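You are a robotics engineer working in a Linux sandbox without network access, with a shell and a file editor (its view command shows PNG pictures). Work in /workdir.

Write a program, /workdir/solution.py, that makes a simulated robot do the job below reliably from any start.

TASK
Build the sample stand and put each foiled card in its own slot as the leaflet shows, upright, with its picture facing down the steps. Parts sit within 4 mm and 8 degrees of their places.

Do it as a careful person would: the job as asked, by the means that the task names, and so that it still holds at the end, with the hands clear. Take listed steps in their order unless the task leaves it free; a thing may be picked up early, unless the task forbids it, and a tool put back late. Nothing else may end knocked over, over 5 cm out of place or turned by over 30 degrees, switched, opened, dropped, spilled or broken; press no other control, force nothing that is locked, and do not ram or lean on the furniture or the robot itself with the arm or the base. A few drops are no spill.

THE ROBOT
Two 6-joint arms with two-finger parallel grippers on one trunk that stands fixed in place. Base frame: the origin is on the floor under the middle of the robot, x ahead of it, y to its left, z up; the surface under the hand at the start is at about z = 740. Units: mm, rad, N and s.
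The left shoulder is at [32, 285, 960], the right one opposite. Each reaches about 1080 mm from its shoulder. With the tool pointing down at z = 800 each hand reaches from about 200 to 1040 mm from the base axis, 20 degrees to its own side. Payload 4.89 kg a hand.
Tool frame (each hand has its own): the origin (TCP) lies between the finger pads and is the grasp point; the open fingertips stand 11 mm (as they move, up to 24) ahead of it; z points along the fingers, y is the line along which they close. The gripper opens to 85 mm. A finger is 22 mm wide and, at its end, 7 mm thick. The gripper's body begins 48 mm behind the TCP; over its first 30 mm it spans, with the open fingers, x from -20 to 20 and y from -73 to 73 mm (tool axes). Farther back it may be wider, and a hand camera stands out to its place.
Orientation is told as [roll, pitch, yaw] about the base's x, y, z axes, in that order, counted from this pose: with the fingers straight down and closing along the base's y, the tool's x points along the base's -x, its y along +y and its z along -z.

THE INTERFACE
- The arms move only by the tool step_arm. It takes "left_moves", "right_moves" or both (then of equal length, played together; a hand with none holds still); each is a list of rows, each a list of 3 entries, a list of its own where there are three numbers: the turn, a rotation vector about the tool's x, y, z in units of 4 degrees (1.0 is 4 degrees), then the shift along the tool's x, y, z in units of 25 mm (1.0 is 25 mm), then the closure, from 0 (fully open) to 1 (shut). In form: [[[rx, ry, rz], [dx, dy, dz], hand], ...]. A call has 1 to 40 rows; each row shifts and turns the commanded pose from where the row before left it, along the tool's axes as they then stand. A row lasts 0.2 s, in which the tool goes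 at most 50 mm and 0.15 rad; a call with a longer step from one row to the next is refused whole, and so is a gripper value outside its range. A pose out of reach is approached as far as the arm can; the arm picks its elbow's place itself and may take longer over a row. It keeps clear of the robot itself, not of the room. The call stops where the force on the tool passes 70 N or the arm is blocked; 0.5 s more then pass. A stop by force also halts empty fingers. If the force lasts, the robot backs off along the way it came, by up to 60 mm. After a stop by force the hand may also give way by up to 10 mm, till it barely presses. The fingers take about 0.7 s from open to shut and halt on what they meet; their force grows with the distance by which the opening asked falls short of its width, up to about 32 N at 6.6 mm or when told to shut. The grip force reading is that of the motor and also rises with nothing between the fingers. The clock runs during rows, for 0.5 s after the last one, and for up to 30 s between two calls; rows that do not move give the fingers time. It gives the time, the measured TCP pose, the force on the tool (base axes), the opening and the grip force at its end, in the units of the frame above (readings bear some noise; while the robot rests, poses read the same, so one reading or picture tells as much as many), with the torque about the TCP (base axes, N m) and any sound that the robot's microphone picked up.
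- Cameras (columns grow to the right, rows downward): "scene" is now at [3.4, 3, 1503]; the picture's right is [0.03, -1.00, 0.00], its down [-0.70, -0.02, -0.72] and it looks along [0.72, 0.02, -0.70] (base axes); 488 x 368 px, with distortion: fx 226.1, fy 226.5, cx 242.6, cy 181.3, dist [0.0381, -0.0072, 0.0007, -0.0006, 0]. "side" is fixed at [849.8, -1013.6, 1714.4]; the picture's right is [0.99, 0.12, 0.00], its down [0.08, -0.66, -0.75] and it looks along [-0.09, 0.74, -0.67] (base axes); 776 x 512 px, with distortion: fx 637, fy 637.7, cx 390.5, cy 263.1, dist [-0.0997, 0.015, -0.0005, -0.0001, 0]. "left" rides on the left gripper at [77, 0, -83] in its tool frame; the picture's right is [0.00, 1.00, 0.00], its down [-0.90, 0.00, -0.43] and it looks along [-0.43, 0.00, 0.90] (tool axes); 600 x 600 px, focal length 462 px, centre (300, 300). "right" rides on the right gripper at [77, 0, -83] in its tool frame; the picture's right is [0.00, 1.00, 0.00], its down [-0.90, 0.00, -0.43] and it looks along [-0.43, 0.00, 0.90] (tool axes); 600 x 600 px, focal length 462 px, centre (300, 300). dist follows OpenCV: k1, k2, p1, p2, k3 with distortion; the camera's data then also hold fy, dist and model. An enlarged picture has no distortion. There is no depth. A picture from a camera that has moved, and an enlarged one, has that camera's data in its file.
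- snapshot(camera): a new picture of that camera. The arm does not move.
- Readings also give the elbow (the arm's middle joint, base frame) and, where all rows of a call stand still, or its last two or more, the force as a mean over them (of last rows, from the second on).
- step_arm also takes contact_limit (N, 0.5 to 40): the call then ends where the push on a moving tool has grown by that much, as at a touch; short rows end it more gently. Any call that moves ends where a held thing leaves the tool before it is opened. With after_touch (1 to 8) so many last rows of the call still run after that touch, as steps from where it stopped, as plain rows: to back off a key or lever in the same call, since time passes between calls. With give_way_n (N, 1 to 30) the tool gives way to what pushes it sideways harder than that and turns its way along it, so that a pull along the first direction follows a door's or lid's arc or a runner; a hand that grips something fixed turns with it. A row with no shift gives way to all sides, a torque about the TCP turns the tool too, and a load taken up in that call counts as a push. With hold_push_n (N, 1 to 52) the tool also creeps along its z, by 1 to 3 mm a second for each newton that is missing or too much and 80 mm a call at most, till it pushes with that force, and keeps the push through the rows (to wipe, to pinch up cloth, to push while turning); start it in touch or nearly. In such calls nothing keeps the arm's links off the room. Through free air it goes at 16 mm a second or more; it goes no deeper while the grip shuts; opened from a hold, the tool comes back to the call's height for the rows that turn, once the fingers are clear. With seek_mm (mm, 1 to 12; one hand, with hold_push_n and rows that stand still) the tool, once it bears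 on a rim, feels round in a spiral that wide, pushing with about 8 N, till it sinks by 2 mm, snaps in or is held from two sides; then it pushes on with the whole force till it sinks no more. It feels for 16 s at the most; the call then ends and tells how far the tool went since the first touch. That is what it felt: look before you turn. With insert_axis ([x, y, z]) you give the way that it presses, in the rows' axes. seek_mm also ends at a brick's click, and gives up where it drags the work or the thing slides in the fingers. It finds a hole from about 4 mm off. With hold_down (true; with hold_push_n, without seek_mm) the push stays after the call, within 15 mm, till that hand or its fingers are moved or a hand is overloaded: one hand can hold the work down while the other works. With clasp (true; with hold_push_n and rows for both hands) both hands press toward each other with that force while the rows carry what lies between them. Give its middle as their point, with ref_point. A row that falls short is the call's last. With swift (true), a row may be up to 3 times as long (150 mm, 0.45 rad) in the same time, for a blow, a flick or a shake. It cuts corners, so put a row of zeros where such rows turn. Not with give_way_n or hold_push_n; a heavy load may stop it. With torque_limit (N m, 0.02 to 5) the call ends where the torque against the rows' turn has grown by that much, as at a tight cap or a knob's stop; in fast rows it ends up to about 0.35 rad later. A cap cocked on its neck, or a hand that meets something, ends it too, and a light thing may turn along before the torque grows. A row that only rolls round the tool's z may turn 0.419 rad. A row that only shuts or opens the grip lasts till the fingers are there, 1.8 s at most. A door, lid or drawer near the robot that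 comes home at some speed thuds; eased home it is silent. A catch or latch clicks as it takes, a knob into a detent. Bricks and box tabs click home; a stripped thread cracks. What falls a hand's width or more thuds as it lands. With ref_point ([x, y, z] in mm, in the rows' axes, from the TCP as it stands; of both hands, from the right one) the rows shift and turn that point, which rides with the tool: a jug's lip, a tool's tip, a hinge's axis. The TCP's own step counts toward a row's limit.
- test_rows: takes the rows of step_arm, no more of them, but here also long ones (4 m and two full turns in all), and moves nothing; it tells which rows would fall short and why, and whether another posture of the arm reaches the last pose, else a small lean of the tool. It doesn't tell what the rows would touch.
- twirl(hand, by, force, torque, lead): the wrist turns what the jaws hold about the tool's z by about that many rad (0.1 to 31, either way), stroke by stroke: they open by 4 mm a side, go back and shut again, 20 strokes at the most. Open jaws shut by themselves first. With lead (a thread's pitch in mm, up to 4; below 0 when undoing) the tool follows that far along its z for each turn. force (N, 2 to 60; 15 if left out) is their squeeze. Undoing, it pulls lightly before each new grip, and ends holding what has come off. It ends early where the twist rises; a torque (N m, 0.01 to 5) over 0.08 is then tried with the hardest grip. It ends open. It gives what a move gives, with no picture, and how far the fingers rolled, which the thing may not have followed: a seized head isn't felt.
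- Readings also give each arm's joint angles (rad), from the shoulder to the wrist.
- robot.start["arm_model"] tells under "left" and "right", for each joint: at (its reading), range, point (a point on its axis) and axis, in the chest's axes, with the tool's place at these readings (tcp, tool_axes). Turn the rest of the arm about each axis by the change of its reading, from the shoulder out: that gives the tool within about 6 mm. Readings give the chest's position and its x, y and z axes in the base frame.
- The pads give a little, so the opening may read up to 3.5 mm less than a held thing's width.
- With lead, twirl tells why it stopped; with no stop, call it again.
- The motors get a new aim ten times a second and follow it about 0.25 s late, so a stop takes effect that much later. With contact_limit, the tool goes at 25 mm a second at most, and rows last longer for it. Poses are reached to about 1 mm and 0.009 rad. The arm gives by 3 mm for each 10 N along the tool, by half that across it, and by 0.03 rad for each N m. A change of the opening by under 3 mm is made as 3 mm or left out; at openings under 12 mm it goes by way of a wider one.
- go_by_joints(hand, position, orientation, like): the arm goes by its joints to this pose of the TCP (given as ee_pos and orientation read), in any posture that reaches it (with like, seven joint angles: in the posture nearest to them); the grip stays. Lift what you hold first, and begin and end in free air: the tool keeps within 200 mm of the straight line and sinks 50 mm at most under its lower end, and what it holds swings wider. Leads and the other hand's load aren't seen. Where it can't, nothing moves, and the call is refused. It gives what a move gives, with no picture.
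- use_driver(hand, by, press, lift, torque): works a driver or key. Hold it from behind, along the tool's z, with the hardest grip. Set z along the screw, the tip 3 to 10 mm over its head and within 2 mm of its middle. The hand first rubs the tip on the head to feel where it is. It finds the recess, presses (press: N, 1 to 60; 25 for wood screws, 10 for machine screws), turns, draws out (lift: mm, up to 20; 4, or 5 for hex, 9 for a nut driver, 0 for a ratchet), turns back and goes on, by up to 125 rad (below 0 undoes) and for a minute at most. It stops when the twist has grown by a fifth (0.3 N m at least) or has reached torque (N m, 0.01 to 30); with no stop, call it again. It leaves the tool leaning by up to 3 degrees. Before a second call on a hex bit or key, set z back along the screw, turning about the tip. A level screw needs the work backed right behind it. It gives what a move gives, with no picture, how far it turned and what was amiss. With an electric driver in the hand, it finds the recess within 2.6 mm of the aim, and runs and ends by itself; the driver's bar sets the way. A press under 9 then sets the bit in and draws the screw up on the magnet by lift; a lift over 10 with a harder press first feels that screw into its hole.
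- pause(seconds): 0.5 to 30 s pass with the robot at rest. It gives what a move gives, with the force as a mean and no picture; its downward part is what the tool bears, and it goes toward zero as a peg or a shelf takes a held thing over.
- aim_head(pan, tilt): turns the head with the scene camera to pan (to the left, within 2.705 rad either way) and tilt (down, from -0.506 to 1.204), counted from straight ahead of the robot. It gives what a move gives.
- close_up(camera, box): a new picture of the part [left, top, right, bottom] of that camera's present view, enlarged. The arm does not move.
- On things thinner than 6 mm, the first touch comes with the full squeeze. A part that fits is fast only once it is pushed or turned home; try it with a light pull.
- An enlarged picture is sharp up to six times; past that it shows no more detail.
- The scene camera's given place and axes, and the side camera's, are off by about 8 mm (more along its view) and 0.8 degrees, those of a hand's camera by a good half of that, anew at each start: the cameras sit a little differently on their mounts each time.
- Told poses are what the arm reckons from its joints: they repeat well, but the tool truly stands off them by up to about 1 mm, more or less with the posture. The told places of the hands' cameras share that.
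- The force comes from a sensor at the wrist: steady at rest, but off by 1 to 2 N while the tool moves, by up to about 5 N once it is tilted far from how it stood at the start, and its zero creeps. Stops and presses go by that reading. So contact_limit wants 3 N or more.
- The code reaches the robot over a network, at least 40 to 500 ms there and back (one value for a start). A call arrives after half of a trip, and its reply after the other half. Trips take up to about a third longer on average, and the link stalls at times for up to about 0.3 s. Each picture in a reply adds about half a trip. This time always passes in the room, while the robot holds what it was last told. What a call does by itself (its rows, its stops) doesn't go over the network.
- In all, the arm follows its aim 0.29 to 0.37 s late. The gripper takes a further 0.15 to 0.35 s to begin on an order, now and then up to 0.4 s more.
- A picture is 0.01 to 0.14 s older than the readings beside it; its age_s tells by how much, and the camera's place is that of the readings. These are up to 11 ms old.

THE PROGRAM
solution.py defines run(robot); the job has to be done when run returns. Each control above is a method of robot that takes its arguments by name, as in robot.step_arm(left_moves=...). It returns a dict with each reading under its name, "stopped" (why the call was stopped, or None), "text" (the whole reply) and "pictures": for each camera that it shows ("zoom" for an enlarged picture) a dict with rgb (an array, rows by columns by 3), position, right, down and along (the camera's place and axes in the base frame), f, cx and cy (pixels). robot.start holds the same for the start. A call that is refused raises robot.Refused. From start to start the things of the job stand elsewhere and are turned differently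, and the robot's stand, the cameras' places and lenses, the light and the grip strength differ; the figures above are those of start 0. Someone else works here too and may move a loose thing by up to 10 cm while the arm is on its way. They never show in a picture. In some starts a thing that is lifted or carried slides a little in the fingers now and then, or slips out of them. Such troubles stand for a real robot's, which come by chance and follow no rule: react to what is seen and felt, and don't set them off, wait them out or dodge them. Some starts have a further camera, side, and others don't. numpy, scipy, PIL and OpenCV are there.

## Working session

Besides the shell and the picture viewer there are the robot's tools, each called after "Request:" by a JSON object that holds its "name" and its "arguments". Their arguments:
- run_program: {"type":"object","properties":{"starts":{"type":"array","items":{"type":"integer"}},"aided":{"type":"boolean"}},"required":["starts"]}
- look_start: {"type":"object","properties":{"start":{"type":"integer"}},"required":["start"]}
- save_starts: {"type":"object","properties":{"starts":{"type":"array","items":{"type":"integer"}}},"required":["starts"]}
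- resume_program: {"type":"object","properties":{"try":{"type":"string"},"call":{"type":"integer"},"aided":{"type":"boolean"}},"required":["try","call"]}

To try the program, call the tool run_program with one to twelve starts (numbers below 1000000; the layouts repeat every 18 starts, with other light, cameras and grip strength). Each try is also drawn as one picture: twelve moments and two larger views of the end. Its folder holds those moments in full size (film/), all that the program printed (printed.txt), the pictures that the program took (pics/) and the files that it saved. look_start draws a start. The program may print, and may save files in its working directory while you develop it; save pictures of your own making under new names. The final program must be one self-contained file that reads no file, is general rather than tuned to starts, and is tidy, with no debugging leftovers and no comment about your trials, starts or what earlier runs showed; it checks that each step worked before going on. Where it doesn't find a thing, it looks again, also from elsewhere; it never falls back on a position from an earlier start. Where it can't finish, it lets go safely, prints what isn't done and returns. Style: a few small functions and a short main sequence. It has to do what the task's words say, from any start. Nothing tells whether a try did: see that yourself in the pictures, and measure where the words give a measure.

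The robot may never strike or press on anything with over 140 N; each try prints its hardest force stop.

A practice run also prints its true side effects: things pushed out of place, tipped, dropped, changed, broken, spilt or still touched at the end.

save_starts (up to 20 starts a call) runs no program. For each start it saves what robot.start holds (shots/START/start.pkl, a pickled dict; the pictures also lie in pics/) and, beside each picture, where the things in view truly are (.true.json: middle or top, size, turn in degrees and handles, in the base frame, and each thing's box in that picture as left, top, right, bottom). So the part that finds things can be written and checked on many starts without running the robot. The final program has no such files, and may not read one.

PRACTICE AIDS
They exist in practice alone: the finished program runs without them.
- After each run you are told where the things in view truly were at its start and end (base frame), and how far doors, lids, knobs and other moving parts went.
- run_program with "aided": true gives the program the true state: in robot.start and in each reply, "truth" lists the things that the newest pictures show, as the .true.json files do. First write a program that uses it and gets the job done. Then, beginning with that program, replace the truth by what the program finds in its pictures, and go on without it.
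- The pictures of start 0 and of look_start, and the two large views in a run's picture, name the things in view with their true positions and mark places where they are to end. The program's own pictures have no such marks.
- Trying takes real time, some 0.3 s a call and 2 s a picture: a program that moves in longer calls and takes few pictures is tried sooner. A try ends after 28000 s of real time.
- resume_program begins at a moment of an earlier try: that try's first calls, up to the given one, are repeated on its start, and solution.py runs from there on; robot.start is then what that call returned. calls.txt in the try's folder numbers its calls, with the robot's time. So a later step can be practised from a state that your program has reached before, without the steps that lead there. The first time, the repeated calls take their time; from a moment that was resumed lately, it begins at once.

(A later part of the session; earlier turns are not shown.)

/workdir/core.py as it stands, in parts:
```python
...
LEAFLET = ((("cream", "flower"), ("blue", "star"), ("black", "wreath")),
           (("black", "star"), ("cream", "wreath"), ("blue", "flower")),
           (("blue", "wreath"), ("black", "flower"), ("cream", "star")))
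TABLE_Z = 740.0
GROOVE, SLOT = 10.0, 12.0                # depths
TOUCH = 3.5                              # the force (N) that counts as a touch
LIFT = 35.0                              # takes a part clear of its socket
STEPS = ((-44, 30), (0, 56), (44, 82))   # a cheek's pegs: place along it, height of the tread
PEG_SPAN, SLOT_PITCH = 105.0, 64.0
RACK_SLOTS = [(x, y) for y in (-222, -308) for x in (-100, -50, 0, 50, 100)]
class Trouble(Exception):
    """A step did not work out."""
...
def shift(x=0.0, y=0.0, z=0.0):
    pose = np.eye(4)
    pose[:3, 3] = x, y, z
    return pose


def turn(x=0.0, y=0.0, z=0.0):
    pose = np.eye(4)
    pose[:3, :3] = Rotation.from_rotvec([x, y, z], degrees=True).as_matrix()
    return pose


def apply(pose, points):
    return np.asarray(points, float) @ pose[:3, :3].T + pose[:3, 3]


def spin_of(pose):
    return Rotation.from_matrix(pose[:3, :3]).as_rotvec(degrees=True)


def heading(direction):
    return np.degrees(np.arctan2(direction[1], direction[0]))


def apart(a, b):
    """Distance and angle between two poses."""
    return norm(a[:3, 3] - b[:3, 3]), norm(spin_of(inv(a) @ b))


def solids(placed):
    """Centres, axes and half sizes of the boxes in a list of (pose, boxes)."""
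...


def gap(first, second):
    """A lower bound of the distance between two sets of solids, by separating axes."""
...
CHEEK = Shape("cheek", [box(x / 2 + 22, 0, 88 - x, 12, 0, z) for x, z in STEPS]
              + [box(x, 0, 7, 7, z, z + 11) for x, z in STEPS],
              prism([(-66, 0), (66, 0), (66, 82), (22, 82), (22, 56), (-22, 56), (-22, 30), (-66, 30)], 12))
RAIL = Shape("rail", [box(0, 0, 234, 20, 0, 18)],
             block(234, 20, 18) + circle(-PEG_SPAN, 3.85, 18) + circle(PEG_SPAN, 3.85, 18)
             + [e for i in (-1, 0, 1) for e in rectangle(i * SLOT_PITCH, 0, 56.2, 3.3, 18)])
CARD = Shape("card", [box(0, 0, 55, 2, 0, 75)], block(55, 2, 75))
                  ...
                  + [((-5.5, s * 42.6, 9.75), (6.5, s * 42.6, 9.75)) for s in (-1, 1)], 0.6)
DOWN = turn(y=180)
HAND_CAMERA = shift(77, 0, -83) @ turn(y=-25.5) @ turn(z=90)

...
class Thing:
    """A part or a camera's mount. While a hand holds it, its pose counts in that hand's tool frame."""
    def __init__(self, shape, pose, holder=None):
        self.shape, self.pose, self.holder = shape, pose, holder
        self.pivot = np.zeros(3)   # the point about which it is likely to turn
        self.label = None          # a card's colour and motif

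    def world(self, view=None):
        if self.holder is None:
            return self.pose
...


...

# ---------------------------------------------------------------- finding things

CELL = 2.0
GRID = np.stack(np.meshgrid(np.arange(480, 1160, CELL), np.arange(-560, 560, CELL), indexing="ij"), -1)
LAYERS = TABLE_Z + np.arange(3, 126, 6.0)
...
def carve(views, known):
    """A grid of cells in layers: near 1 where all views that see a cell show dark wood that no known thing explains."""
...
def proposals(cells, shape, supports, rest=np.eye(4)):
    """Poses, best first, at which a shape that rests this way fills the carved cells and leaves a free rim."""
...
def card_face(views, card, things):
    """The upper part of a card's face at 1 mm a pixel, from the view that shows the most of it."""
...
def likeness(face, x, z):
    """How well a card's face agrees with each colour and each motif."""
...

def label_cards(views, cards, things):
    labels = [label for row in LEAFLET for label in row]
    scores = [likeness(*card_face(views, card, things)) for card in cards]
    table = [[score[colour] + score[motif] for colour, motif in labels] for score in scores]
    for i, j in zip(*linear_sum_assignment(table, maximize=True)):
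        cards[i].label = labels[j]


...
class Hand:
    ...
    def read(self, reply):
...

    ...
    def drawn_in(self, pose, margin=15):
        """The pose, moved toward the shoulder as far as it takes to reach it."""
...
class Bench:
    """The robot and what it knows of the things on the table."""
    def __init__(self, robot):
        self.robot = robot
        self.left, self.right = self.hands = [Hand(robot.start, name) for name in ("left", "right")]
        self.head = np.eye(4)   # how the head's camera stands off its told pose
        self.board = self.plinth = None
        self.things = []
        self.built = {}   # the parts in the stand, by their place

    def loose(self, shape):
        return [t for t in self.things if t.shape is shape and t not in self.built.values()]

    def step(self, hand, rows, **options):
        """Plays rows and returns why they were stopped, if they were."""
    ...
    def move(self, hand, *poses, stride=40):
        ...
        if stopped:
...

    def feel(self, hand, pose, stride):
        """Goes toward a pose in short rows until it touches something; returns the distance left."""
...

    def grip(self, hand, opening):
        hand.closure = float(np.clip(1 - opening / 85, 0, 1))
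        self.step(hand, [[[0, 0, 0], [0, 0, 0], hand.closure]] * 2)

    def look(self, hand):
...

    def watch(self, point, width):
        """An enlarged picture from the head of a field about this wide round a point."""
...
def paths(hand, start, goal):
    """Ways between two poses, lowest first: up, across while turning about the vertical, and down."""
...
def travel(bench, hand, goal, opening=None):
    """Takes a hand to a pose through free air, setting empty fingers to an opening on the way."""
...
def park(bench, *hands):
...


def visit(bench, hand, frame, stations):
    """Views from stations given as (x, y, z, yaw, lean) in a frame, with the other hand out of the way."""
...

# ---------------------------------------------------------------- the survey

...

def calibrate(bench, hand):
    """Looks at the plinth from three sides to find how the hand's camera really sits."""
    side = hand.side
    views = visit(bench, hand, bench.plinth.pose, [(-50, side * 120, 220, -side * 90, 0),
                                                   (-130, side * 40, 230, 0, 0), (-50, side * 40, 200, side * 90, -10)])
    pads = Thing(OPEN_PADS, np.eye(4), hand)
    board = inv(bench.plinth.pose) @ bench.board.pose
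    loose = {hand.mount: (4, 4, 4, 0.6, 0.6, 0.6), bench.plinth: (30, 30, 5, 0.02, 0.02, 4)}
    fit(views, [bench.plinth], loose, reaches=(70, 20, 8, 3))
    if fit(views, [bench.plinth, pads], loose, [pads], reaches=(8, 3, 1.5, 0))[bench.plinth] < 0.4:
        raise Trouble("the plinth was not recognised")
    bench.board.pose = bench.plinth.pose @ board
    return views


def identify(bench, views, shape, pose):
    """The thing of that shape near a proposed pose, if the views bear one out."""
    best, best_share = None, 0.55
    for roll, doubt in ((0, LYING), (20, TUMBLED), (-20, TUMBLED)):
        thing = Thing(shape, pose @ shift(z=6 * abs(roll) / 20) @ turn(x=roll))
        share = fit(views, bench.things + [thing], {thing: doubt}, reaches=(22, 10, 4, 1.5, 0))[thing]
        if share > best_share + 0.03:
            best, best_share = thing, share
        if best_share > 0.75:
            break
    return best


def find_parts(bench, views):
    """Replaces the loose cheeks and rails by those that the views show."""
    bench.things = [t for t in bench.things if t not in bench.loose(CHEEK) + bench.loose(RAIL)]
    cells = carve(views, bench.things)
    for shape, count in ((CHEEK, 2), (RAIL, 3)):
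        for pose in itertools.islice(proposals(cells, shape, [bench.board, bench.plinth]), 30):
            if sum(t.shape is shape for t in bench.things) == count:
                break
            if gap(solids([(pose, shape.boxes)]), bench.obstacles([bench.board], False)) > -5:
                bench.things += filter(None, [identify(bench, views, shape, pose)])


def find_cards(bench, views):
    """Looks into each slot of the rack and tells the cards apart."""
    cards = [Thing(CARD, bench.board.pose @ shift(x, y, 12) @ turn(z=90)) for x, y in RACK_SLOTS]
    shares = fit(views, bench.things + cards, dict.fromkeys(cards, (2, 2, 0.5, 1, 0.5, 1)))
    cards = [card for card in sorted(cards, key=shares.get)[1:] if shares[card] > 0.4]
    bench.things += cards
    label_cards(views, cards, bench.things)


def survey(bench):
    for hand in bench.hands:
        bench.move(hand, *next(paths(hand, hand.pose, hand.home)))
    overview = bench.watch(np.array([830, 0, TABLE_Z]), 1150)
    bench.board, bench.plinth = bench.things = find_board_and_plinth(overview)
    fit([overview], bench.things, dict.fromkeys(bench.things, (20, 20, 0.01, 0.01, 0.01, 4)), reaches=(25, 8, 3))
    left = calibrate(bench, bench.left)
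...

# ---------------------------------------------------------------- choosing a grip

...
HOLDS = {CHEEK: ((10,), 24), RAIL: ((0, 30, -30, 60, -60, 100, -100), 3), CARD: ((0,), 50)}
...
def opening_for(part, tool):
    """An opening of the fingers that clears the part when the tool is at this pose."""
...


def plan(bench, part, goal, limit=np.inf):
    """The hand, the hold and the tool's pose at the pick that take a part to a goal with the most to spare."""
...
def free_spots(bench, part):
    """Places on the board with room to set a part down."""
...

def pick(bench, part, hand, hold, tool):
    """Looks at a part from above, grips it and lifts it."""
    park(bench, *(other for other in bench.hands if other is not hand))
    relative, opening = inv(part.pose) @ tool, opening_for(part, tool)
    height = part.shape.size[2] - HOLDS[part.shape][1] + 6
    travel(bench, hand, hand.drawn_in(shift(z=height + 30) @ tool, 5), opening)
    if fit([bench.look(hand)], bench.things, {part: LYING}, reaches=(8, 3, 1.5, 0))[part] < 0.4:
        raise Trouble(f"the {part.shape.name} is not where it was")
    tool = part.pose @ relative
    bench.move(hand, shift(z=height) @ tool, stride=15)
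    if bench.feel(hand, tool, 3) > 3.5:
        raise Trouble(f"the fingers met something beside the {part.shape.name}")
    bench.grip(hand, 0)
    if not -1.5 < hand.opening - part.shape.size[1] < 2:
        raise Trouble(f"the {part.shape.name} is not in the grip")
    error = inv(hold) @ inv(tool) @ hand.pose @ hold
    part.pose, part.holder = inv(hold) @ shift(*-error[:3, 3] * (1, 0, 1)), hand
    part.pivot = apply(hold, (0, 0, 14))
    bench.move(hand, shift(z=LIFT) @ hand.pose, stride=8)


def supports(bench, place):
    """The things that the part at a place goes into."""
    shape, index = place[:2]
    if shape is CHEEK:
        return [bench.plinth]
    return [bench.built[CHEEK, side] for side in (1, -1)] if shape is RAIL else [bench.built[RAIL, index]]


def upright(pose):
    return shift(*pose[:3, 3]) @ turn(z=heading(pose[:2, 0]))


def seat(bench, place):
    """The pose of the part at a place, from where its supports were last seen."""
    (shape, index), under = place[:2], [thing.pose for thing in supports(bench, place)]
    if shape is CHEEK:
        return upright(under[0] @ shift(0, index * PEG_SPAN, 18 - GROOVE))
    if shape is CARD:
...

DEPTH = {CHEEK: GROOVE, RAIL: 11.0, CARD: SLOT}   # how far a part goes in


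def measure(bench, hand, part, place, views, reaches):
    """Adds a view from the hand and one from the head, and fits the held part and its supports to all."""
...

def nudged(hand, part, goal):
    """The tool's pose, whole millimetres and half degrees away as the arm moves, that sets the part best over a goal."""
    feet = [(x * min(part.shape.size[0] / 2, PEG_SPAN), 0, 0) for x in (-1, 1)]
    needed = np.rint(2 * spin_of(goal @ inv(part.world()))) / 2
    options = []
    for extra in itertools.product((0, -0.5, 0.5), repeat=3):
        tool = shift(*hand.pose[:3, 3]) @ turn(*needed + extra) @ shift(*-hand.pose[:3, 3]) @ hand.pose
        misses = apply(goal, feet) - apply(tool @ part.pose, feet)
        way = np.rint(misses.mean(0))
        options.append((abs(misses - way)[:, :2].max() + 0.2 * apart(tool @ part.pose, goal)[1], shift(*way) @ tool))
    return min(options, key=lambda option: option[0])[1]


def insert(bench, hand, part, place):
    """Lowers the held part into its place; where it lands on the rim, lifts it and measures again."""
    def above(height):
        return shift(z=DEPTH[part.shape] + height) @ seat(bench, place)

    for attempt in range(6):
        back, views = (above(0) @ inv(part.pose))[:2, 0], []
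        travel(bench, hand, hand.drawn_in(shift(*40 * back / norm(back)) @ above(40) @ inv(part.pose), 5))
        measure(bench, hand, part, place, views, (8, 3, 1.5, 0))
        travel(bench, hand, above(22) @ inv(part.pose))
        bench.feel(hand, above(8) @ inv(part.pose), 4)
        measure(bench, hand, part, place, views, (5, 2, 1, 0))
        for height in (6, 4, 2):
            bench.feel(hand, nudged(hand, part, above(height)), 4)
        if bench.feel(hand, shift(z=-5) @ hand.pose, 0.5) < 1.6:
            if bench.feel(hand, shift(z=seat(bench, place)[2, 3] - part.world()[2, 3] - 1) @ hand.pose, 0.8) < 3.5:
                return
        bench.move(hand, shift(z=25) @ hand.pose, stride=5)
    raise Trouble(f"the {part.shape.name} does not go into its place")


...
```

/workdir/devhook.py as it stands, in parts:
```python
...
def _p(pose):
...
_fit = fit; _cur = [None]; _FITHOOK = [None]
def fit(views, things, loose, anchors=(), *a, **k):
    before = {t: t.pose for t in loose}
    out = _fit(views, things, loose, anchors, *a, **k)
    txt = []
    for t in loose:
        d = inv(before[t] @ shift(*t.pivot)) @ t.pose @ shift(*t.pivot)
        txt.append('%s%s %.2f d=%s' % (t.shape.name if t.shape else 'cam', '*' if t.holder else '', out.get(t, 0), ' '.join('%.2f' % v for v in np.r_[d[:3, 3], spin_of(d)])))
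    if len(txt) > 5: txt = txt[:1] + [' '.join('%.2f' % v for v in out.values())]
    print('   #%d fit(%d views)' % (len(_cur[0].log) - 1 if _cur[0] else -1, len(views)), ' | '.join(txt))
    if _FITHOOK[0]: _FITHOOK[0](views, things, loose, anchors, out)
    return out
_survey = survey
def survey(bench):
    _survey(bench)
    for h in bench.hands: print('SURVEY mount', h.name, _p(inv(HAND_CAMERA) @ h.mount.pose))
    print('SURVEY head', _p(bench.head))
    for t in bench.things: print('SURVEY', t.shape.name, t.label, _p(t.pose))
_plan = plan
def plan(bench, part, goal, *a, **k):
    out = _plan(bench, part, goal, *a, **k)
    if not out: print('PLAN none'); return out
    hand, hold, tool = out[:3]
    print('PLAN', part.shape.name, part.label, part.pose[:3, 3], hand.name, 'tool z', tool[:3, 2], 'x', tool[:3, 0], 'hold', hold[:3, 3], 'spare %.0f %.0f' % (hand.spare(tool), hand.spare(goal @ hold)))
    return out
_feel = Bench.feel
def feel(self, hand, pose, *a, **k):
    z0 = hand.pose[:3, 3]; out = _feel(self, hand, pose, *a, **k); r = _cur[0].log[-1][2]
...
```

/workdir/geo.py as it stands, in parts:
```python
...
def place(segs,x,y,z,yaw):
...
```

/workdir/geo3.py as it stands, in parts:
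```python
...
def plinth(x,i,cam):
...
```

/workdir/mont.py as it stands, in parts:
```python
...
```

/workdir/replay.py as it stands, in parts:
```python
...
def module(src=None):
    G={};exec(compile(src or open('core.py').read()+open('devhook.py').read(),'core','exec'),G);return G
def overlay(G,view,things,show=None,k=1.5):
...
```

View /workdir/pics/m.png

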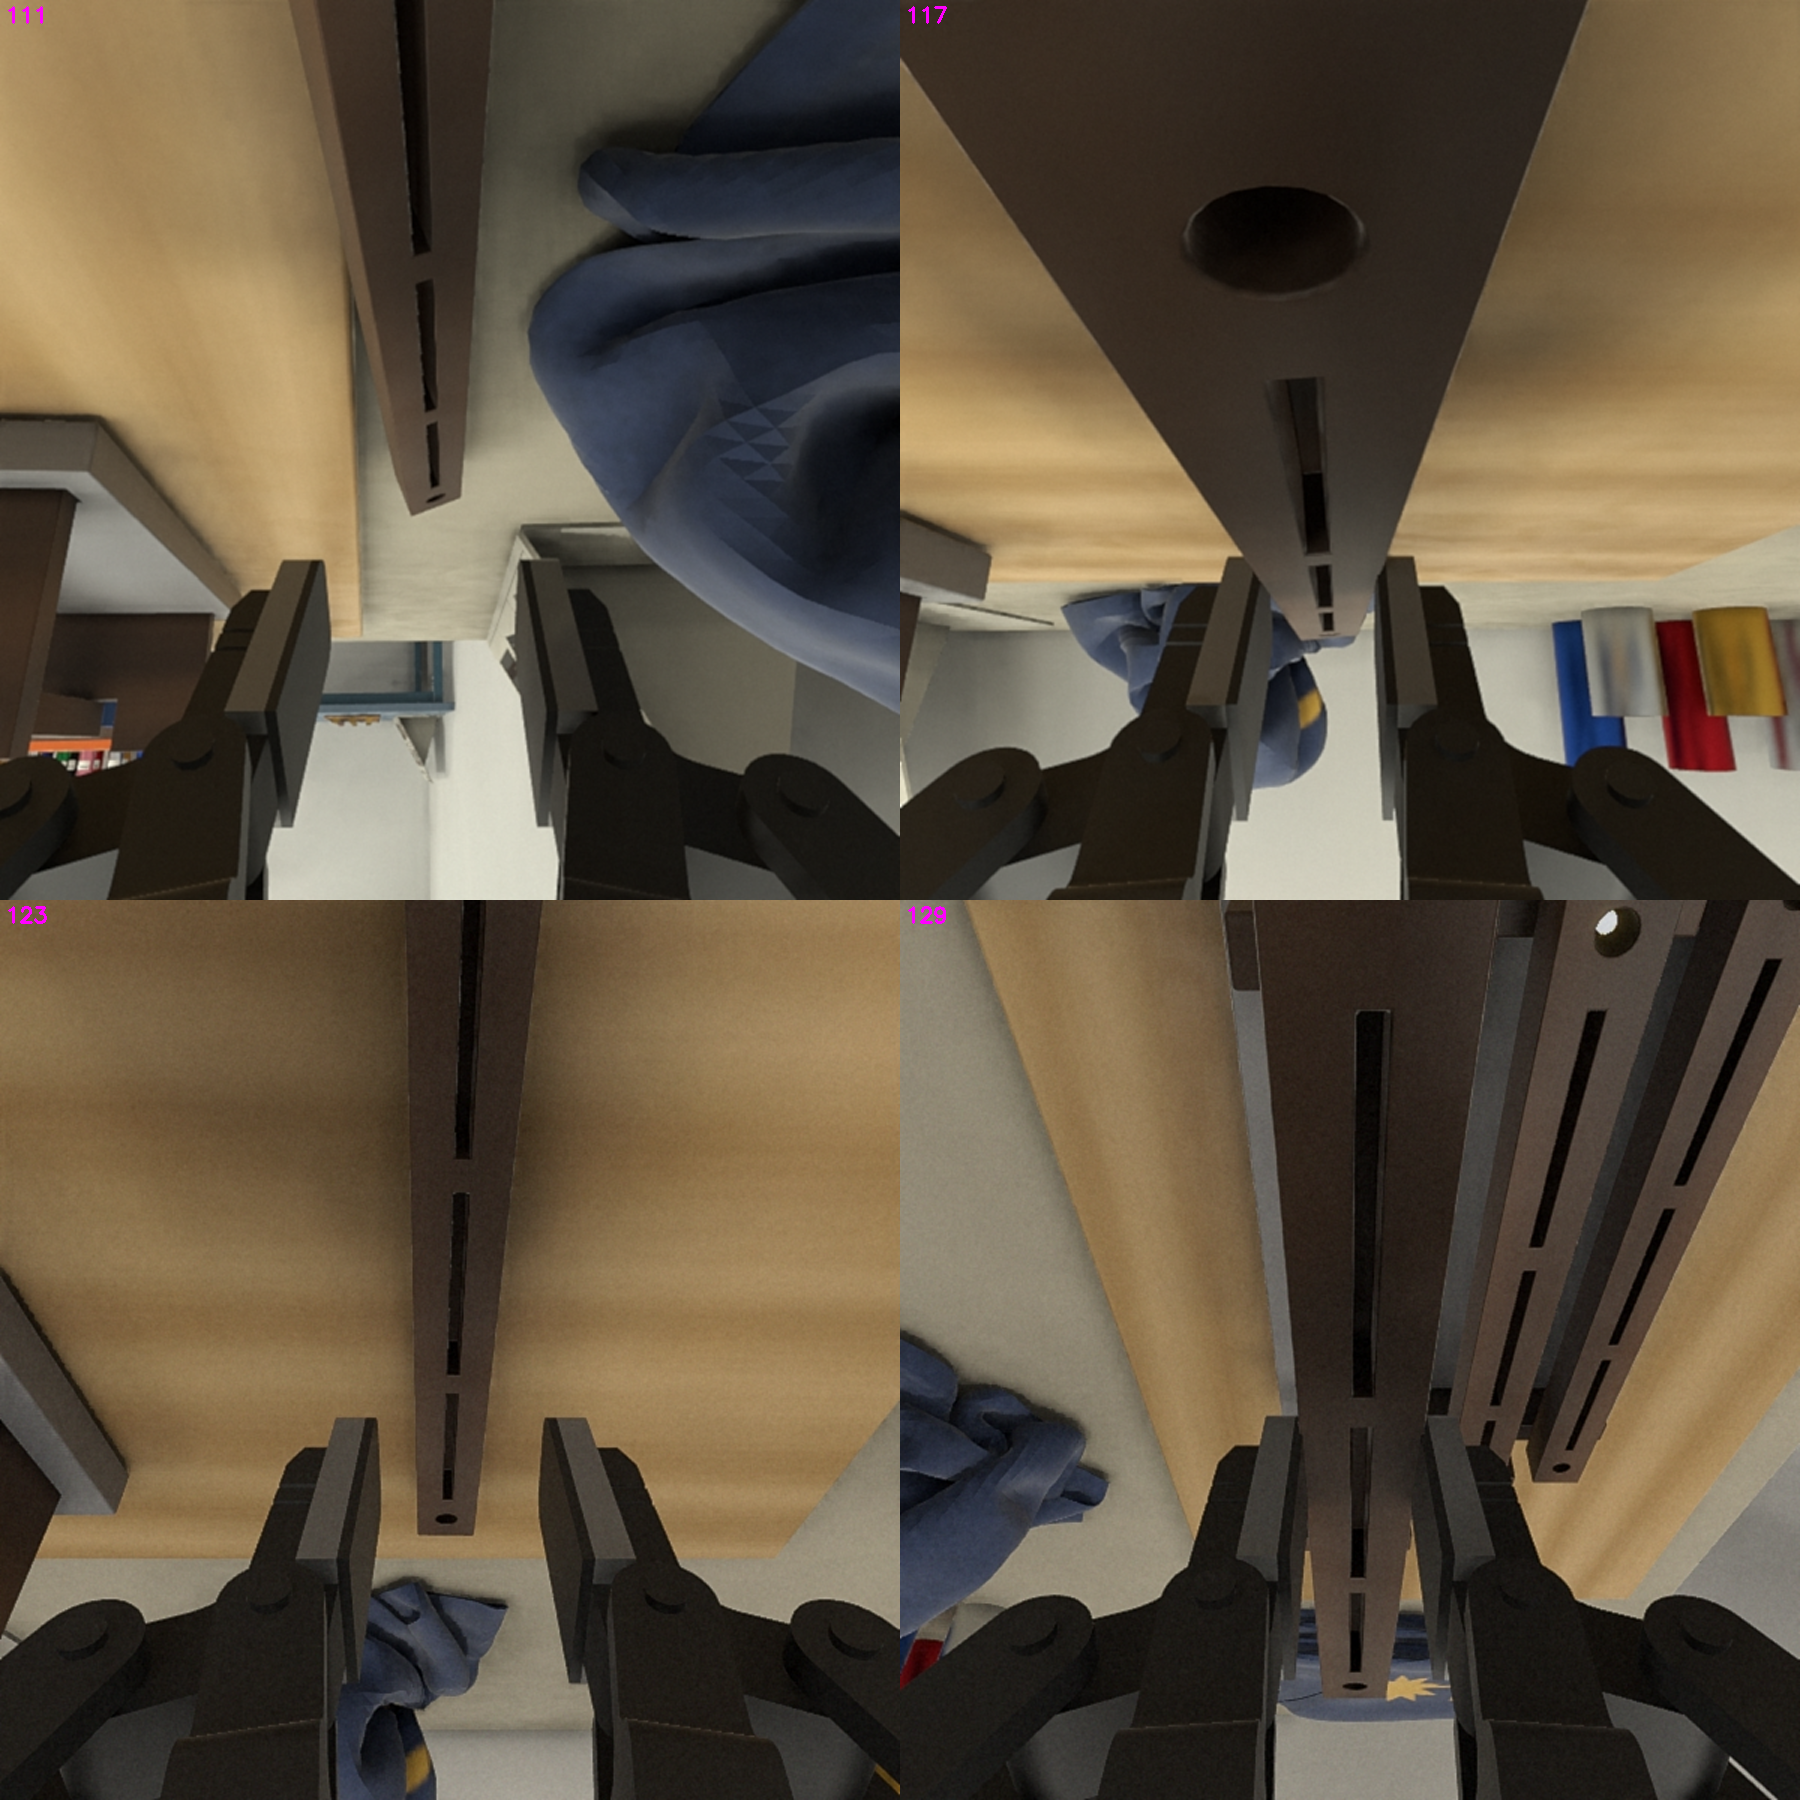

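```bash
cd /workdir && python3 - <<'E'
s=open('core.py').read()
def rep(a,b,cnt=1):
    global s
    assert s.count(a)==cnt,(a,s.count(a))
    s=s.replace(a,b)
def between(a,b,new):
    global s
    i=s.index(a); j=s.index(b,i) if b else len(s)
    s=s[:i]+new+s[j:]

rep('''GROOVE, SLOT = 10.0, 12.0                # depths
''','''GROOVE, PEG, SLOT = 10.0, 11.0, 12.0     # how deep a cheek, a rail and a card go in
''')
rep('''DOWN = turn(y=180)
''','''DEPTH = {CHEEK: GROOVE, RAIL: PEG, CARD: SLOT}
PLACES = ([(CHEEK, side) for side in (-1, 1)] + [(RAIL, step) for step in range(3)]
          + [(CARD, step, slot) for step in range(3) for slot in range(3)])
DOWN = turn(y=180)
''')
rep('''DEPTH = {CHEEK: GROOVE, RAIL: 11.0, CARD: SLOT}   # how far a part goes in


''','')
rep('''        self.label = None          # a card's colour and motif
''','''        self.label = None          # a card's colour and motif
        self.origin = pose         # where it was picked up
''')
rep('''

# ---------------------------------------------------------------- finding things
''','''

def search(views, things, thing, doubt, changes, reaches=(8, 3, 1.5, 0)):
    """Fits a thing from its pose and from that pose changed in several ways; keeps the best and returns its share."""
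    first, results = thing.pose, []
    for change in [np.eye(4), *changes]:
        thing.pose = first @ shift(*thing.pivot) @ change @ shift(*-thing.pivot)
        share = fit(views, things, {thing: doubt}, reaches=reaches)[thing]
        results.append((share - 0.04 * bool(results), thing.pose))
    share, thing.pose = max(results, key=lambda result: result[0])
    return share


# ---------------------------------------------------------------- finding things
''')
rep('''def label_cards(views, cards, things):
    labels = [label for row in LEAFLET for label in row]
    scores = [likeness(*card_face(views, card, things)) for card in cards]
    table = [[score[colour] + score[motif] for colour, motif in labels] for score in scores]
    for i, j in zip(*linear_sum_assignment(table, maximize=True)):
''','''def label_cards(views, cards, labels, things):
    """Shares the labels out among the cards so that they agree best with the faces."""
    scores = [likeness(*card_face(views, card, things)) for card in cards]
    table = [[score[colour] + score[motif] for colour, motif in labels] for score in scores]
    for i, j in zip(*linear_sum_assignment(np.reshape(table, (len(cards), len(labels))), maximize=True)):
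''')
rep('''    def loose(self, shape):
        return [t for t in self.things if t.shape is shape and t not in self.built.values()]
''','''    def loose(self, *shapes):
        return [t for t in self.things if t.shape in shapes and t not in self.built.values()]

    def todo(self):
        return [place for place in PLACES if place not in self.built]
''')
rep('''    def grip(self, hand, opening):''','''    def seek(self, hand):
        """Presses the held part lightly on a rim and feels round until it sinks in."""
        self.step(hand, [[[0, 0, 0], [0, 0, 0], hand.closure]] * 3, hold_push_n=8, seek_mm=2.5,
                  insert_axis=(-hand.pose[2, :3]).tolist())

    def grip(self, hand, opening):''')

between('# ---------------------------------------------------------------- the survey','def calibrate','''# ---------------------------------------------------------------- the stand

def supports(bench, place):
    """The things that the part at a place goes into; None for one that is not in the stand yet."""
    shape, index = place[:2]
    if shape is CHEEK:
        return [bench.plinth]
    return [bench.built.get(under) for under in ([(CHEEK, 1), (CHEEK, -1)] if shape is RAIL else [(RAIL, index)])]


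def seat(bench, place):
    """The pose of the part at a place, from where its supports were last seen."""
    (shape, index), under = place[:2], [thing.pose for thing in supports(bench, place)]
    if shape is CHEEK:
        return shift(*apply(under[0], (0, index * PEG_SPAN, 18 - GROOVE))) @ turn(z=heading(under[0][:2, 0]))
    if shape is CARD:
        ends = sorted(apply(under[0], [(-1, 0, 18), (1, 0, 18)]), key=lambda end: -end @ bench.plinth.pose[:3, 1])
        along = (1 - place[2]) * SLOT_PITCH
    else:
        ends, along = [apply(pose, (STEPS[index][0], 0, STEPS[index][1])) for pose in under], 0
    return shift(*np.mean(ends, 0)) @ turn(z=heading(ends[0] - ends[1])) @ shift(along, 0, -SLOT * (shape is CARD))


def seated(bench, place, part, share):
    """Whether a part that was just fitted with this share sits in its place."""
    middle = shift(z=part.shape.size[2] / 2)
    distance, angle = apart(part.pose @ middle, seat(bench, place) @ middle)
    return share > 0.3 and distance < 3.6 and angle < 7


def wanted(place):
    return LEAFLET[place[1]][place[2]] if place[0] is CARD else None


def describe(place):
    if place[0] is CHEEK:
        return "left cheek" if place[1] > 0 else "right cheek"
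    return " ".join([*(wanted(place) or ()), place[0].name, f"of step {place[1] + 1}"])


# ---------------------------------------------------------------- the survey

LYING = (8, 8, 0.5, 0.2, 0.2, 5)        # doubts along and about a thing's axes, for fit()
TUMBLED = (8, 8, 6, 12, 3, 5)
STANDING = (1.5, 1.5, 0.5, 0.4, 0.3, 0.5)
SLOTTED = (2, 2, 0.5, 1, 0.5, 1)
HELD = (3, 0.3, 1.5, 0.3, 3, 0.3)
HEAD = (0.5, 0.5, 0.5, 0.15, 0.15, 0.05)
LENGTHWISE = [shift(-13), shift(13)]    # further starting poses, for search()
SLID = [shift(-9), shift(9), shift(z=-7), turn(y=-9), turn(y=9)]


''')
between('def identify','# ---------------------------------------------------------------- choosing a grip','''def identify(bench, views, shape, pose):
    """The thing of that shape near a proposed pose, if the views bear one out."""
    best, best_share = None, 0.55
    for roll, doubt in ((0, LYING), (20, TUMBLED), (-20, TUMBLED)):
        thing = Thing(shape, pose @ shift(z=6 * abs(roll) / 20) @ turn(x=roll))
        share = fit(views, bench.things + [thing], {thing: doubt}, reaches=(22, 10, 4, 1.5, 0))[thing]
        if share > 0.45:
            share = search(views, bench.things + [thing], thing, doubt, LENGTHWISE)
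        if share > best_share + 0.03:
            best, best_share = thing, share
        if best_share > 0.75:
            break
    return best


def find_parts(bench, views):
    """Replaces the loose cheeks and rails by those that the views show."""
    before = bench.loose(CHEEK, RAIL)
    bench.things = [t for t in bench.things if t not in before]
    cells = carve(views, bench.things)
    for shape, count in ((CHEEK, 2), (RAIL, 3)):
        poses = list(itertools.islice(proposals(cells, shape, [bench.board, bench.plinth]), 30))
        for pose in [t.pose for t in before if t.shape is shape] + poses:
            others = bench.loose(CHEEK, RAIL)
            if sum(t.shape is shape for t in bench.things) < count and not (
                    others and gap(solids([(pose, shape.boxes)]), solids([(t.pose, t.shape.boxes) for t in others])) < -5):
                bench.things += filter(None, [identify(bench, views, shape, pose)])


def find_cards(bench, views):
    """Replaces the loose cards by those that stand in the slots of the rack or the stand, and tells them apart."""
    bench.things = [t for t in bench.things if t not in bench.loose(CARD)]
    places = [place for place in bench.todo() if place[0] is CARD]
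    poses = [bench.board.pose @ shift(x, y, 12) @ turn(z=90) for x, y in RACK_SLOTS]
    cards = [Thing(CARD, pose) for pose in poses + [seat(bench, p) for p in places if all(supports(bench, p))]]
    shares = {card: fit(views, bench.things + [card], {card: SLOTTED})[card] for card in cards}
    cards = [card for card in sorted(cards, key=shares.get, reverse=True) if shares[card] > 0.15]
    shares = fit(views, bench.things + cards, dict.fromkeys(cards, SLOTTED)) if cards else {}
    cards = [card for card in sorted(cards, key=shares.get, reverse=True) if shares[card] > 0.45][:len(places)]
    bench.things += cards
    label_cards(views, cards, [wanted(place) for place in places], bench.things)


def overview(bench):
    return bench.watch(np.array([830, 0, TABLE_Z]), 1150)


def rack_views(bench):
    return visit(bench, bench.right, bench.board.pose, [(-20, -265, 220, 0, 0), (-130, -265, 210, 0, 0)])


def survey(bench):
    """Finds the board, the plinth and the parts, and how the cameras sit."""
    for hand in bench.hands:
        bench.move(hand, *next(paths(hand, hand.pose, hand.home)))
    whole = overview(bench)
    bench.board, bench.plinth = bench.things = find_board_and_plinth(whole)
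    fit([whole], bench.things, dict.fromkeys(bench.things, (20, 20, 0.01, 0.01, 0.01, 4)), reaches=(25, 8, 3))
    left = calibrate(bench, bench.left)
    left += visit(bench, bench.left, bench.board.pose, [(-60, 200, 290, 0, -15), (-130, 310, 260, 0, 0)])
    right, rack = calibrate(bench, bench.right), rack_views(bench)
    fit(left + right + rack, bench.things, {bench.board: (20, 20, 3, 0.05, 0.05, 3)}, reaches=(30, 8, 3, 0))
    find_cards(bench, rack)
    fit([whole], bench.things, {whole.mount: (8, 8, 8, 1, 1, 1)}, [bench.board, bench.plinth], (60, 15, 5))
    find_parts(bench, left + right + [whole])
    fit([whole], bench.things, {whole.mount: (3, 3, 3, 0.3, 0.3, 0.3)}, bench.things)
    bench.head, bench.surveyed = whole.mount.pose, True


def inspect(bench):
    """Looks at the stand from the front and strikes off the topmost parts that do not sit in their places."""
    views = visit(bench, bench.right, bench.plinth.pose, [(-170, -30, 260, 0, 15)])
    park(bench, *bench.hands)
    views.append(bench.watch(apply(bench.plinth.pose, (0, 0, 70)), 380))
    loose = {t: SLOTTED if t.shape is CARD else STANDING for t in (bench.plinth, *bench.built.values())}
    shares = fit(views, bench.things, {**loose, views[-1].mount: HEAD})
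    bearing = [thing for place in bench.built for thing in supports(bench, place)]
    bench.built = {place: part for place, part in bench.built.items()
                   if part in bearing or seated(bench, place, part, shares[part])}
    return views


def look_again(bench):
    """Checks the stand and finds the loose parts anew."""
    views = inspect(bench)
    if any(place[0] is not CARD for place in bench.todo()):
        views += visit(bench, bench.left, bench.board.pose,
                       [(-130, 310, 260, 0, 0), (-60, 200, 290, 0, -15), (-40, 120, 280, -90, 0)])
        views += visit(bench, bench.right, bench.board.pose, [(-40, -140, 280, 90, 0)])
        park(bench, *bench.hands)
        find_parts(bench, views + [overview(bench)])
    else:
        find_cards(bench, views + rack_views(bench))


''')
rep('''        self.built = {}   # the parts in the stand, by their place
''','''        self.built = {}   # the parts in the stand, by their place
        self.surveyed = False
''')
between('def pick(','def nudged','''def pick(bench, part, hand, hold, tool):
    """Looks at a part from above, grips it and lifts it."""
    park(bench, *(other for other in bench.hands if other is not hand))
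    relative, opening = inv(part.pose) @ tool, opening_for(part, tool)
    height = part.shape.size[2] - HOLDS[part.shape][1] + 6
    travel(bench, hand, hand.drawn_in(shift(z=height + 30) @ tool, 5), opening)
    if search([bench.look(hand)], bench.things, part, LYING, LENGTHWISE) < 0.35:
        raise Trouble(f"the {part.shape.name} is not where it was")
    tool = part.pose @ relative
    bench.move(hand, shift(z=height) @ tool, stride=15)
    if bench.feel(hand, tool, 3) > 3.5:
        raise Trouble(f"the fingers met something beside the {part.shape.name}")
    bench.grip(hand, 0)
    if not holding(hand, part):
        raise Trouble(f"the {part.shape.name} is not in the grip")
    error = inv(hold) @ inv(tool) @ hand.pose @ hold
    part.pose, part.holder = inv(hold) @ shift(*-error[:3, 3] * (1, 0, 1)), hand
    part.pivot, part.origin = apply(hold, (0, 0, 14)), part.world()
    bench.move(hand, shift(z=LIFT) @ hand.pose, stride=8)


def holding(hand, part):
    return -1.5 < hand.opening - part.shape.size[1] < 3


def measure(bench, hand, part, place, views):
    """Adds a view from the hand and one from the head, and fits the held part and its supports to all."""
    for view in views:
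        view.outdated = part
    views += [bench.look(hand), bench.watch(part.world()[:3, 3], 330)]
    if not holding(hand, part) or search(views[-2:], bench.things, part, HELD, SLID) < 0.4:
        raise Trouble(f"the {part.shape.name} is not seen in the fingers")
    fit(views, bench.things, {part: HELD, **dict.fromkeys(supports(bench, place), STANDING), views[-1].mount: HEAD},
        reaches=(6, 2.5, 1, 0))
    views.pop()


''')
between('def insert(',None,'''def lower(bench, hand, part, goal):
    """Lowers the held part from just over its place; tells whether it went in rather than landing on the rim."""
    for height in (6, 4, 2):
        bench.feel(hand, nudged(hand, part, shift(z=DEPTH[part.shape] + height) @ goal), 4)

    def sink(height, stride):
        return bench.feel(hand, shift(z=goal[2, 3] + height - part.world()[2, 3]) @ hand.pose, stride)

    if sink(DEPTH[part.shape] - 3, 0.5) < 1.6 and sink(-1, 0.8) < 3.5:
        return True
    if part.shape is CHEEK:
        bench.seek(hand)
    return part.shape is CHEEK and sink(-1, 0.8) < 3.5


def insert(bench, hand, part, place):
    """Measures and lowers until the held part is in its place, aiming a little to each side in later attempts."""
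    def above(height):
        return shift(z=DEPTH[part.shape] + height) @ seat(bench, place) @ inv(part.pose)

    for aside in ((0, 0), (0, 0), (0, 0.6), (0, -0.6), (0.8, 0), (-0.8, 0)):
        back, views = above(0)[:2, 0], []
        travel(bench, hand, hand.drawn_in(shift(*40 * back / norm(back)) @ above(40), 5))
        measure(bench, hand, part, place, views)
        travel(bench, hand, above(22))
        bench.feel(hand, above(8), 4)
        measure(bench, hand, part, place, views)
        if lower(bench, hand, part, seat(bench, place) @ shift(*aside)):
            return
        bench.move(hand, shift(z=25) @ hand.pose, stride=5)
    raise Trouble(f"the {part.shape.name} does not go into its place")


def let_go(bench, hand, part):
    part.pose, part.holder, part.pivot = part.world(), None, np.zeros(3)
    bench.grip(hand, opening_for(part, hand.pose))
    bench.move(hand, hand.drawn_in(shift(z=65) @ hand.pose, 5), stride=12)


def set_down(bench, hand, part, spot):
    """Lowers the held part at a spot until it touches, and lets go."""
    travel(bench, hand, shift(z=LIFT) @ spot @ inv(part.pose))
    search([bench.look(hand)], bench.things, part, HELD, SLID)
    for height in (22, 18, 15):
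        bench.feel(hand, nudged(hand, part, shift(z=height) @ spot), 4)
    bench.feel(hand, shift(z=-24) @ hand.pose, 0.8)
    let_go(bench, hand, part)


def bring_near(bench, part):
    """Moves a part that is awkward to reach to a free place on the board."""
    for spot in itertools.islice(free_spots(bench, part), 8):
        way = plan(bench, part, spot)
        if way:
            pick(bench, part, *way)
            return set_down(bench, way[0], part, spot)
    raise Trouble(f"no hand can get at the {part.shape.name}")


def fill(bench, place):
    """Takes the right part to a place, or first to a spot from which that can be done."""
    parts = [part for part in bench.loose(place[0]) if part.label == wanted(place)]
    if not parts:
        raise Trouble(f"the {describe(place)} is not in sight")
    part = min(parts, key=lambda each: each.pose[0, 3])
    way = plan(bench, part, seat(bench, place), np.inf if part.shape is CARD else 45)
    if not way:
        bring_near(bench, part)
        return look_again(bench)
    hand = way[0]
    pick(bench, part, *way)
    insert(bench, hand, part, place)
    let_go(bench, hand, part)
    shares = fit([bench.look(hand)], bench.things, dict.fromkeys([part] + supports(bench, place), STANDING))
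    if not seated(bench, place, part, shares[part]):
        raise Trouble(f"the {describe(place)} does not sit right")
    bench.built[place] = part


def retreat(bench):
    """Frees both hands and parks them: what is still held goes back to where it was picked up."""
    for hand in bench.hands:
        for part in [t for t in bench.things if t.holder is hand]:
            if holding(hand, part):
                bench.move(hand, hand.drawn_in(shift(z=LIFT) @ hand.pose, 5), stride=8)
                set_down(bench, hand, part, part.origin)
            else:
                part.pose, part.holder = part.origin, None
        if hand.closure == 1:
            bench.grip(hand, hand.opening + 10)
        if hand.pose[2, 3] < TABLE_Z + 220:
            bench.move(hand, hand.drawn_in(shift(z=70) @ hand.pose, 5), stride=12)
    park(bench, *bench.hands)


def build(bench):
    """Fills the places in the leaflet's order and checks the finished stand."""
    (look_again if bench.surveyed else survey)(bench)
    for _ in range(len(PLACES) + 6):
        if bench.todo():
            fill(bench, bench.todo()[0])
    inspect(bench)
    if bench.todo():
        raise Trouble(f"the {describe(bench.todo()[0])} is not in its place")


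def run(robot):
    bench, setbacks = Bench(robot), []
    while setbacks.count(len(bench.built)) < 4 and len(setbacks) < 15:
        try:
            if setbacks:
                retreat(bench)
            build(bench)
            print("The stand is built and all nine cards are in their slots.")
            return
        except (Trouble, robot.Refused) as trouble:
            print(f"Setback: {trouble}.")
            setbacks.append(len(bench.built))
    try:
        retreat(bench)
    except (Trouble, robot.Refused) as trouble:
        print(f"The hands are not clear: {trouble}.")
    print("Not done:", ", ".join(describe(place) for place in bench.todo()))
''')
open('core.py','w').write(s)

d=open('devhook.py').read()
d=d.replace('''def fit(views, things, loose, anchors=(), *a, **k):
    before''','''_quiet = [0]
_search = search
def search(views, things, thing, *a, **k):
    before = thing.pose; _quiet[0] += 1
    try: out = _search(views, things, thing, *a, **k)
    finally: _quiet[0] -= 1
    d = inv(before @ shift(*thing.pivot)) @ thing.pose @ shift(*thing.pivot)
    print('   #%d search(%d views) %s%s %.2f d=%s' % (len(_cur[0].log) - 1 if _cur[0] else -1, len(views), thing.shape.name, '*' if thing.holder else '', out, ' '.join('%.2f' % v for v in np.r_[d[:3, 3], spin_of(d)])))
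    if _FITHOOK[0]: _FITHOOK[0](views, things, {thing: None}, (), {thing: out})
    return out
_seated = seated
def seated(bench, place, part, share):
    middle = shift(z=part.shape.size[2] / 2); out = _seated(bench, place, part, share)
    print('   SEATED', describe(place), out, '%.2f' % share, '%.2f mm %.2f deg' % apart(part.pose @ middle, seat(bench, place) @ middle), (part.pose @ middle)[:3, 3])
    return out
def fit(views, things, loose, anchors=(), *a, **k):
    if _quiet[0]: return _fit(views, things, loose, anchors, *a, **k)
    before''')
d=d.replace('''    for t in bench.things: print('SURVEY', t.shape.name, t.label, _p(t.pose))
''','''    for t in bench.things: print('SURVEY', t.shape.name, t.label, _p(t.pose))
_look_again = look_again
def look_again(bench):
    _look_again(bench)
    for t in bench.loose(CHEEK, RAIL, CARD): print('AGAIN', t.shape.name, t.label, _p(t.pose))
_board = find_board_and_plinth
def find_board_and_plinth(view):
    cv2.imwrite('whole.png', view.rgb[..., ::-1].astype(np.uint8))
    return _board(view)
''')
open('devhook.py','w').write(d)
E
cat core.py devhook.py > solution.py && python3 -c "import solution" && cat replay.py
```

```text
"""replay.py RUN [fit numbers to draw]: runs core.py on the recorded replies"""
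import sys,pickle,glob,numpy as np,cv2
from mont import montage
class End(BaseException): pass
def load(run):
    log=pickle.load(open(glob.glob(f'runs/{run}*/log.pkl')[0],'rb'))
    return log
def dec(r):
    r=dict(r)
    if 'pictures' in r: r['pictures']={c:{**p,'rgb':cv2.imdecode(p['rgb'],1)} for c,p in r['pictures'].items()}
    return r
class Replay:
    Refused=ValueError
    def __init__(s,log,stop=10**9): s.all=log;s.log=[log[0]];s.start=dec(log[0][2]);s.stop=stop
    def __getattr__(s,name):
        def call(**k):
            i=len(s.log)
            if i>=len(s.all) or i>s.stop or s.all[i][0]!=name: print('replay ends at',i,name);raise End
            s.log.append(s.all[i]);return dec(s.all[i][2])
        return call
def module(src=None):
    G={};exec(compile(src or open('core.py').read()+open('devhook.py').read(),'core','exec'),G);return G
def overlay(G,view,things,show=None,k=1.5):
    im=cv2.resize(view.rgb.astype(np.uint8),None,fx=k,fy=k,interpolation=cv2.INTER_CUBIC)
    sight=G['clear_edges'](view,things)
    for t in things:
        if len(sight[t])==0 or (show is not None and t not in show):continue
        _,px,_=G['edge_lines'](view,t,sight[t]);m=G['match_edges'](view,t,sight[t],0)
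        ok=set(m[0][abs(G['edge_terms'](view,t,m,[])[0])<1])
        for i,u in zip(sight[t],px):
            cv2.circle(im,tuple((((u+.5)*k-.5)*16).astype(int).tolist()),14,(0,255,0) if i in ok else (255,0,0),-1,cv2.LINE_AA,4)
    return im
if __name__=='__main__':
    own='-own' in sys.argv
    args=[a for a in sys.argv[1:] if a!='-own']
    G=module(open(glob.glob(f'runs/{args[0]}*/solution.py')[0]).read() if own else None);want=list(map(int,args[1:]));ims={}
    rb=Replay(load(args[0]),max(want) if want else 10**9);G['_cur'][0]=rb
    def hook(views,things,loose,anchors,out):
        n=len(rb.log)-1
        if n in want: ims[n]=[overlay(G,v,things,list(out)) for v in views]
    G['_FITHOOK'][0]=hook
    try:G['_run'](rb)
    except End:pass
    finally:
        if ims: montage([i for n in ims for i in ims[n]],'pics/m.png',min(3,sum(map(len,ims.values()))),660,[n for n in ims for i in ims[n]])
```

```bash
cd /workdir && cat > ed.py <<'E'
class Ed:
    def __init__(s,f='core.py'): s.f=f; s.s=open(f).read()
    def rep(s,a,b,cnt=1):
        assert s.s.count(a)==cnt,(a,s.s.count(a)); s.s=s.s.replace(a,b)
    def between(s,a,b,new):
        i=s.s.index(a); j=s.s.index(b,i) if b else len(s.s); s.s=s.s[:i]+new+s.s[j:]
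    def save(s):
        open(s.f,'w').write(s.s); open('solution.py','w').write(open('core.py').read()+open('devhook.py').read())
E
python3 - <<'E'
from ed import Ed
e=Ed()
e.between('def find_parts','def overview','''def overlaps(pose, shape, things):
    return any(gap(solids([(pose, shape.boxes)]), solids([(t.pose, t.shape.boxes)])) < -5 for t in things)


def find_parts(bench, views):
    """Replaces the loose cheeks and rails by those that the views show."""
    before = bench.loose(CHEEK, RAIL)
    bench.things = [t for t in bench.things if t not in before]
    cells = carve(views, bench.things)
    for shape, count in ((CHEEK, 2), (RAIL, 3)):
        fresh = (pose for pose in itertools.islice(proposals(cells, shape, [bench.board, bench.plinth]), 30)
                 if not overlaps(pose, shape, [t for t in bench.things if t is not bench.board]))
        for pose in itertools.chain([t.pose for t in before if t.shape is shape], fresh):
            alike = [t for t in bench.things if t.shape is shape]
            if len(alike) == count:
                break
            thing = identify(bench, views, shape, pose)
            if thing and not overlaps(thing.pose, shape, alike):
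                bench.things.append(thing)


def find_cards(bench, views):
    """Replaces the loose cards by those that stand in the slots of the rack or the stand, and tells them apart."""
    bench.things = [t for t in bench.things if t not in bench.loose(CARD)]
    places = [place for place in bench.todo() if place[0] is CARD]
    poses = [bench.board.pose @ shift(x, y, 12) @ turn(z=90) for x, y in RACK_SLOTS]
    cards = [Thing(CARD, pose) for pose in poses + [seat(bench, p) for p in places if all(supports(bench, p))]]
    shares = fit(views, bench.things + cards, dict.fromkeys(cards, SLOTTED))
    cards = [card for card in sorted(cards, key=shares.get, reverse=True) if shares[card] > 0.45][:len(places)]
    bench.things += cards
    label_cards(views, cards, [wanted(place) for place in places], bench.things)


''')
e.rep('[(-170, -30, 260, 0, 15)]','[(-150, -20, 250, 0, 25)]')
e.rep('''    bench.feel(hand, shift(z=-24) @ hand.pose, 0.8)
    let_go(bench, hand, part)
''','''    bench.feel(hand, shift(z=-24) @ hand.pose, 0.8)
    let_go(bench, hand, part)
    part.pose = spot
''')
e.rep('''    """Takes the right part to a place, or first to a spot from which that can be done."""''','''    """Takes the right part to a place and checks that it sits there."""''')
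e.rep('''    way = plan(bench, part, seat(bench, place), np.inf if part.shape is CARD else 45)
    if not way:
        bring_near(bench, part)
        return look_again(bench)
    hand = way[0]
''','''    if part.shape is not CARD and not plan(bench, part, seat(bench, place), 45):
        bring_near(bench, part)
    way = plan(bench, part, seat(bench, place))
    if not way:
        raise Trouble(f"no hand can take the {describe(place)} to its place")
    hand = way[0]
''')
e.rep('''    for _ in range(len(PLACES) + 6):
        if bench.todo():
            fill(bench, bench.todo()[0])
''','''    for place in bench.todo():
        fill(bench, place)
''')
e.save()
d=Ed('devhook.py')
d.rep('''    out = _plan(bench, part, goal, *a, **k)
    if not out: print('PLAN none'); return out
''','''    out = _plan(bench, part, goal, *a, **k)
    if not out: print('PLAN none'); return out
    if a: return out
''')
d.rep('''    _survey(bench)
''','''    _survey(bench)
    if isinstance(bench.robot, _Rec): cv2.imwrite('leaflet.png', bench.watch(apply(bench.board.pose, (260, -110, 170)), 330).rgb[..., ::-1].astype(np.uint8))
    else:
        n = len(bench.robot.log)
        if bench.robot.all[n][0] == 'close_up': bench.robot.close_up()
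''')
d.between('_board = find_board_and_plinth','_plan = plan','')
d.save()
E
for r in 008_start5 008_start8 008_start14 008_start2; do python3 replay.py $r 25 | grep "SURVEY rail\|search" | cut -c1-120; done
```

```text
   #24 search(9 views) cheek 0.95 d=-0.12 -0.05 0.39 0.06 0.00 0.02
   #24 search(9 views) cheek 0.97 d=-0.17 -0.03 0.25 0.11 0.01 -0.01
   #24 search(9 views) rail 0.90 d=-0.02 0.03 0.08 0.15 -0.00 0.00
   #24 search(9 views) rail 0.94 d=0.02 -0.04 0.08 -0.19 0.01 -0.00
   #24 search(9 views) rail 0.90 d=-15.95 -0.06 0.39 0.07 -0.01 0.02
SURVEY rail None [802.45 185.1  752.72] [ 0.31  0.06 -0.06]
SURVEY rail None [802.52 130.29 752.79] [  -0.44    0.02 -179.97]
SURVEY rail None [907.28 263.78 752.78] [ 0.12  0.12 -6.15]
   #24 search(9 views) cheek 0.91 d=-0.21 0.01 0.38 0.24 0.01 -0.02
   #24 search(9 views) cheek 0.95 d=-0.09 0.03 0.22 0.13 -0.00 0.03
   #24 search(9 views) rail 0.94 d=-0.00 -0.01 0.03 -0.06 -0.01 0.00
   #24 search(9 views) rail 0.94 d=-0.02 0.02 0.10 0.20 0.03 0.00
   #24 search(9 views) rail 0.49 d=0.04 -0.41 0.26 -0.03 -0.04 0.03
   #24 search(9 views) rail 0.92 d=0.02 -0.21 0.14 -0.12 0.12 0.18
SURVEY rail None [666.59 -76.4  752.57] [ -0.13  -0.06 -69.73]
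SURVEY rail None [810.95 200.66 752.99] [  0.44   0.1  -21.54]
SURVEY rail None [974.52 139.97 748.07] [-18.95   2.61 -83.49]
   #24 search(9 views) cheek 0.87 d=0.02 0.06 -0.02 0.06 -0.02 0.00
   #24 search(9 views) cheek 0.90 d=-0.04 0.01 0.22 0.08 -0.03 0.02
   #24 search(9 views) rail 0.71 d=-0.09 -0.12 -0.21 -0.02 0.13 -0.06
   #24 search(9 views) rail 0.46 d=0.02 -0.01 -0.00 -0.13 -0.01 0.02
   #24 search(9 views) rail 0.71 d=-0.03 -0.00 -0.13 -0.12 0.06 -0.04
   #24 search(9 views) rail 0.87 d=0.00 -0.03 0.09 -0.13 -0.06 0.00
   #24 search(9 views) rail 0.97 d=-0.02 -0.02 0.15 -0.00 -0.05 -0.01
SURVEY rail None [1008.25  -90.86  751.02] [ -0.03   0.41 105.06]
SURVEY rail None [747.88  81.69 753.28] [-0.31 -0.29 93.49]
SURVEY rail None [853.39 241.38 752.61] [ 0.   -0.17  0.06]
   #24 search(9 views) cheek 0.94 d=-0.06 0.00 0.11 0.04 0.04 0.01
   #24 search(9 views) cheek 0.96 d=-0.00 0.03 -0.03 0.06 0.01 0.03
   #24 search(9 views) rail 0.94 d=-0.01 0.03 0.04 0.13 0.01 -0.00
   #24 search(9 views) rail 0.97 d=0.00 -0.05 0.02 -0.19 -0.01 0.00
   #24 search(9 views) rail 0.98 d=-0.09 -0.04 0.28 -0.03 0.03 0.00
SURVEY rail None [803.9  183.24 752.2 ] [ 0.26  0.04 -1.64]
SURVEY rail None [853.01 130.36 751.93] [  -0.38   -0.09 -179.98]
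SURVEY rail None [852.75 240.08 752.51] [-0.07  0.06 -0.  ]
```

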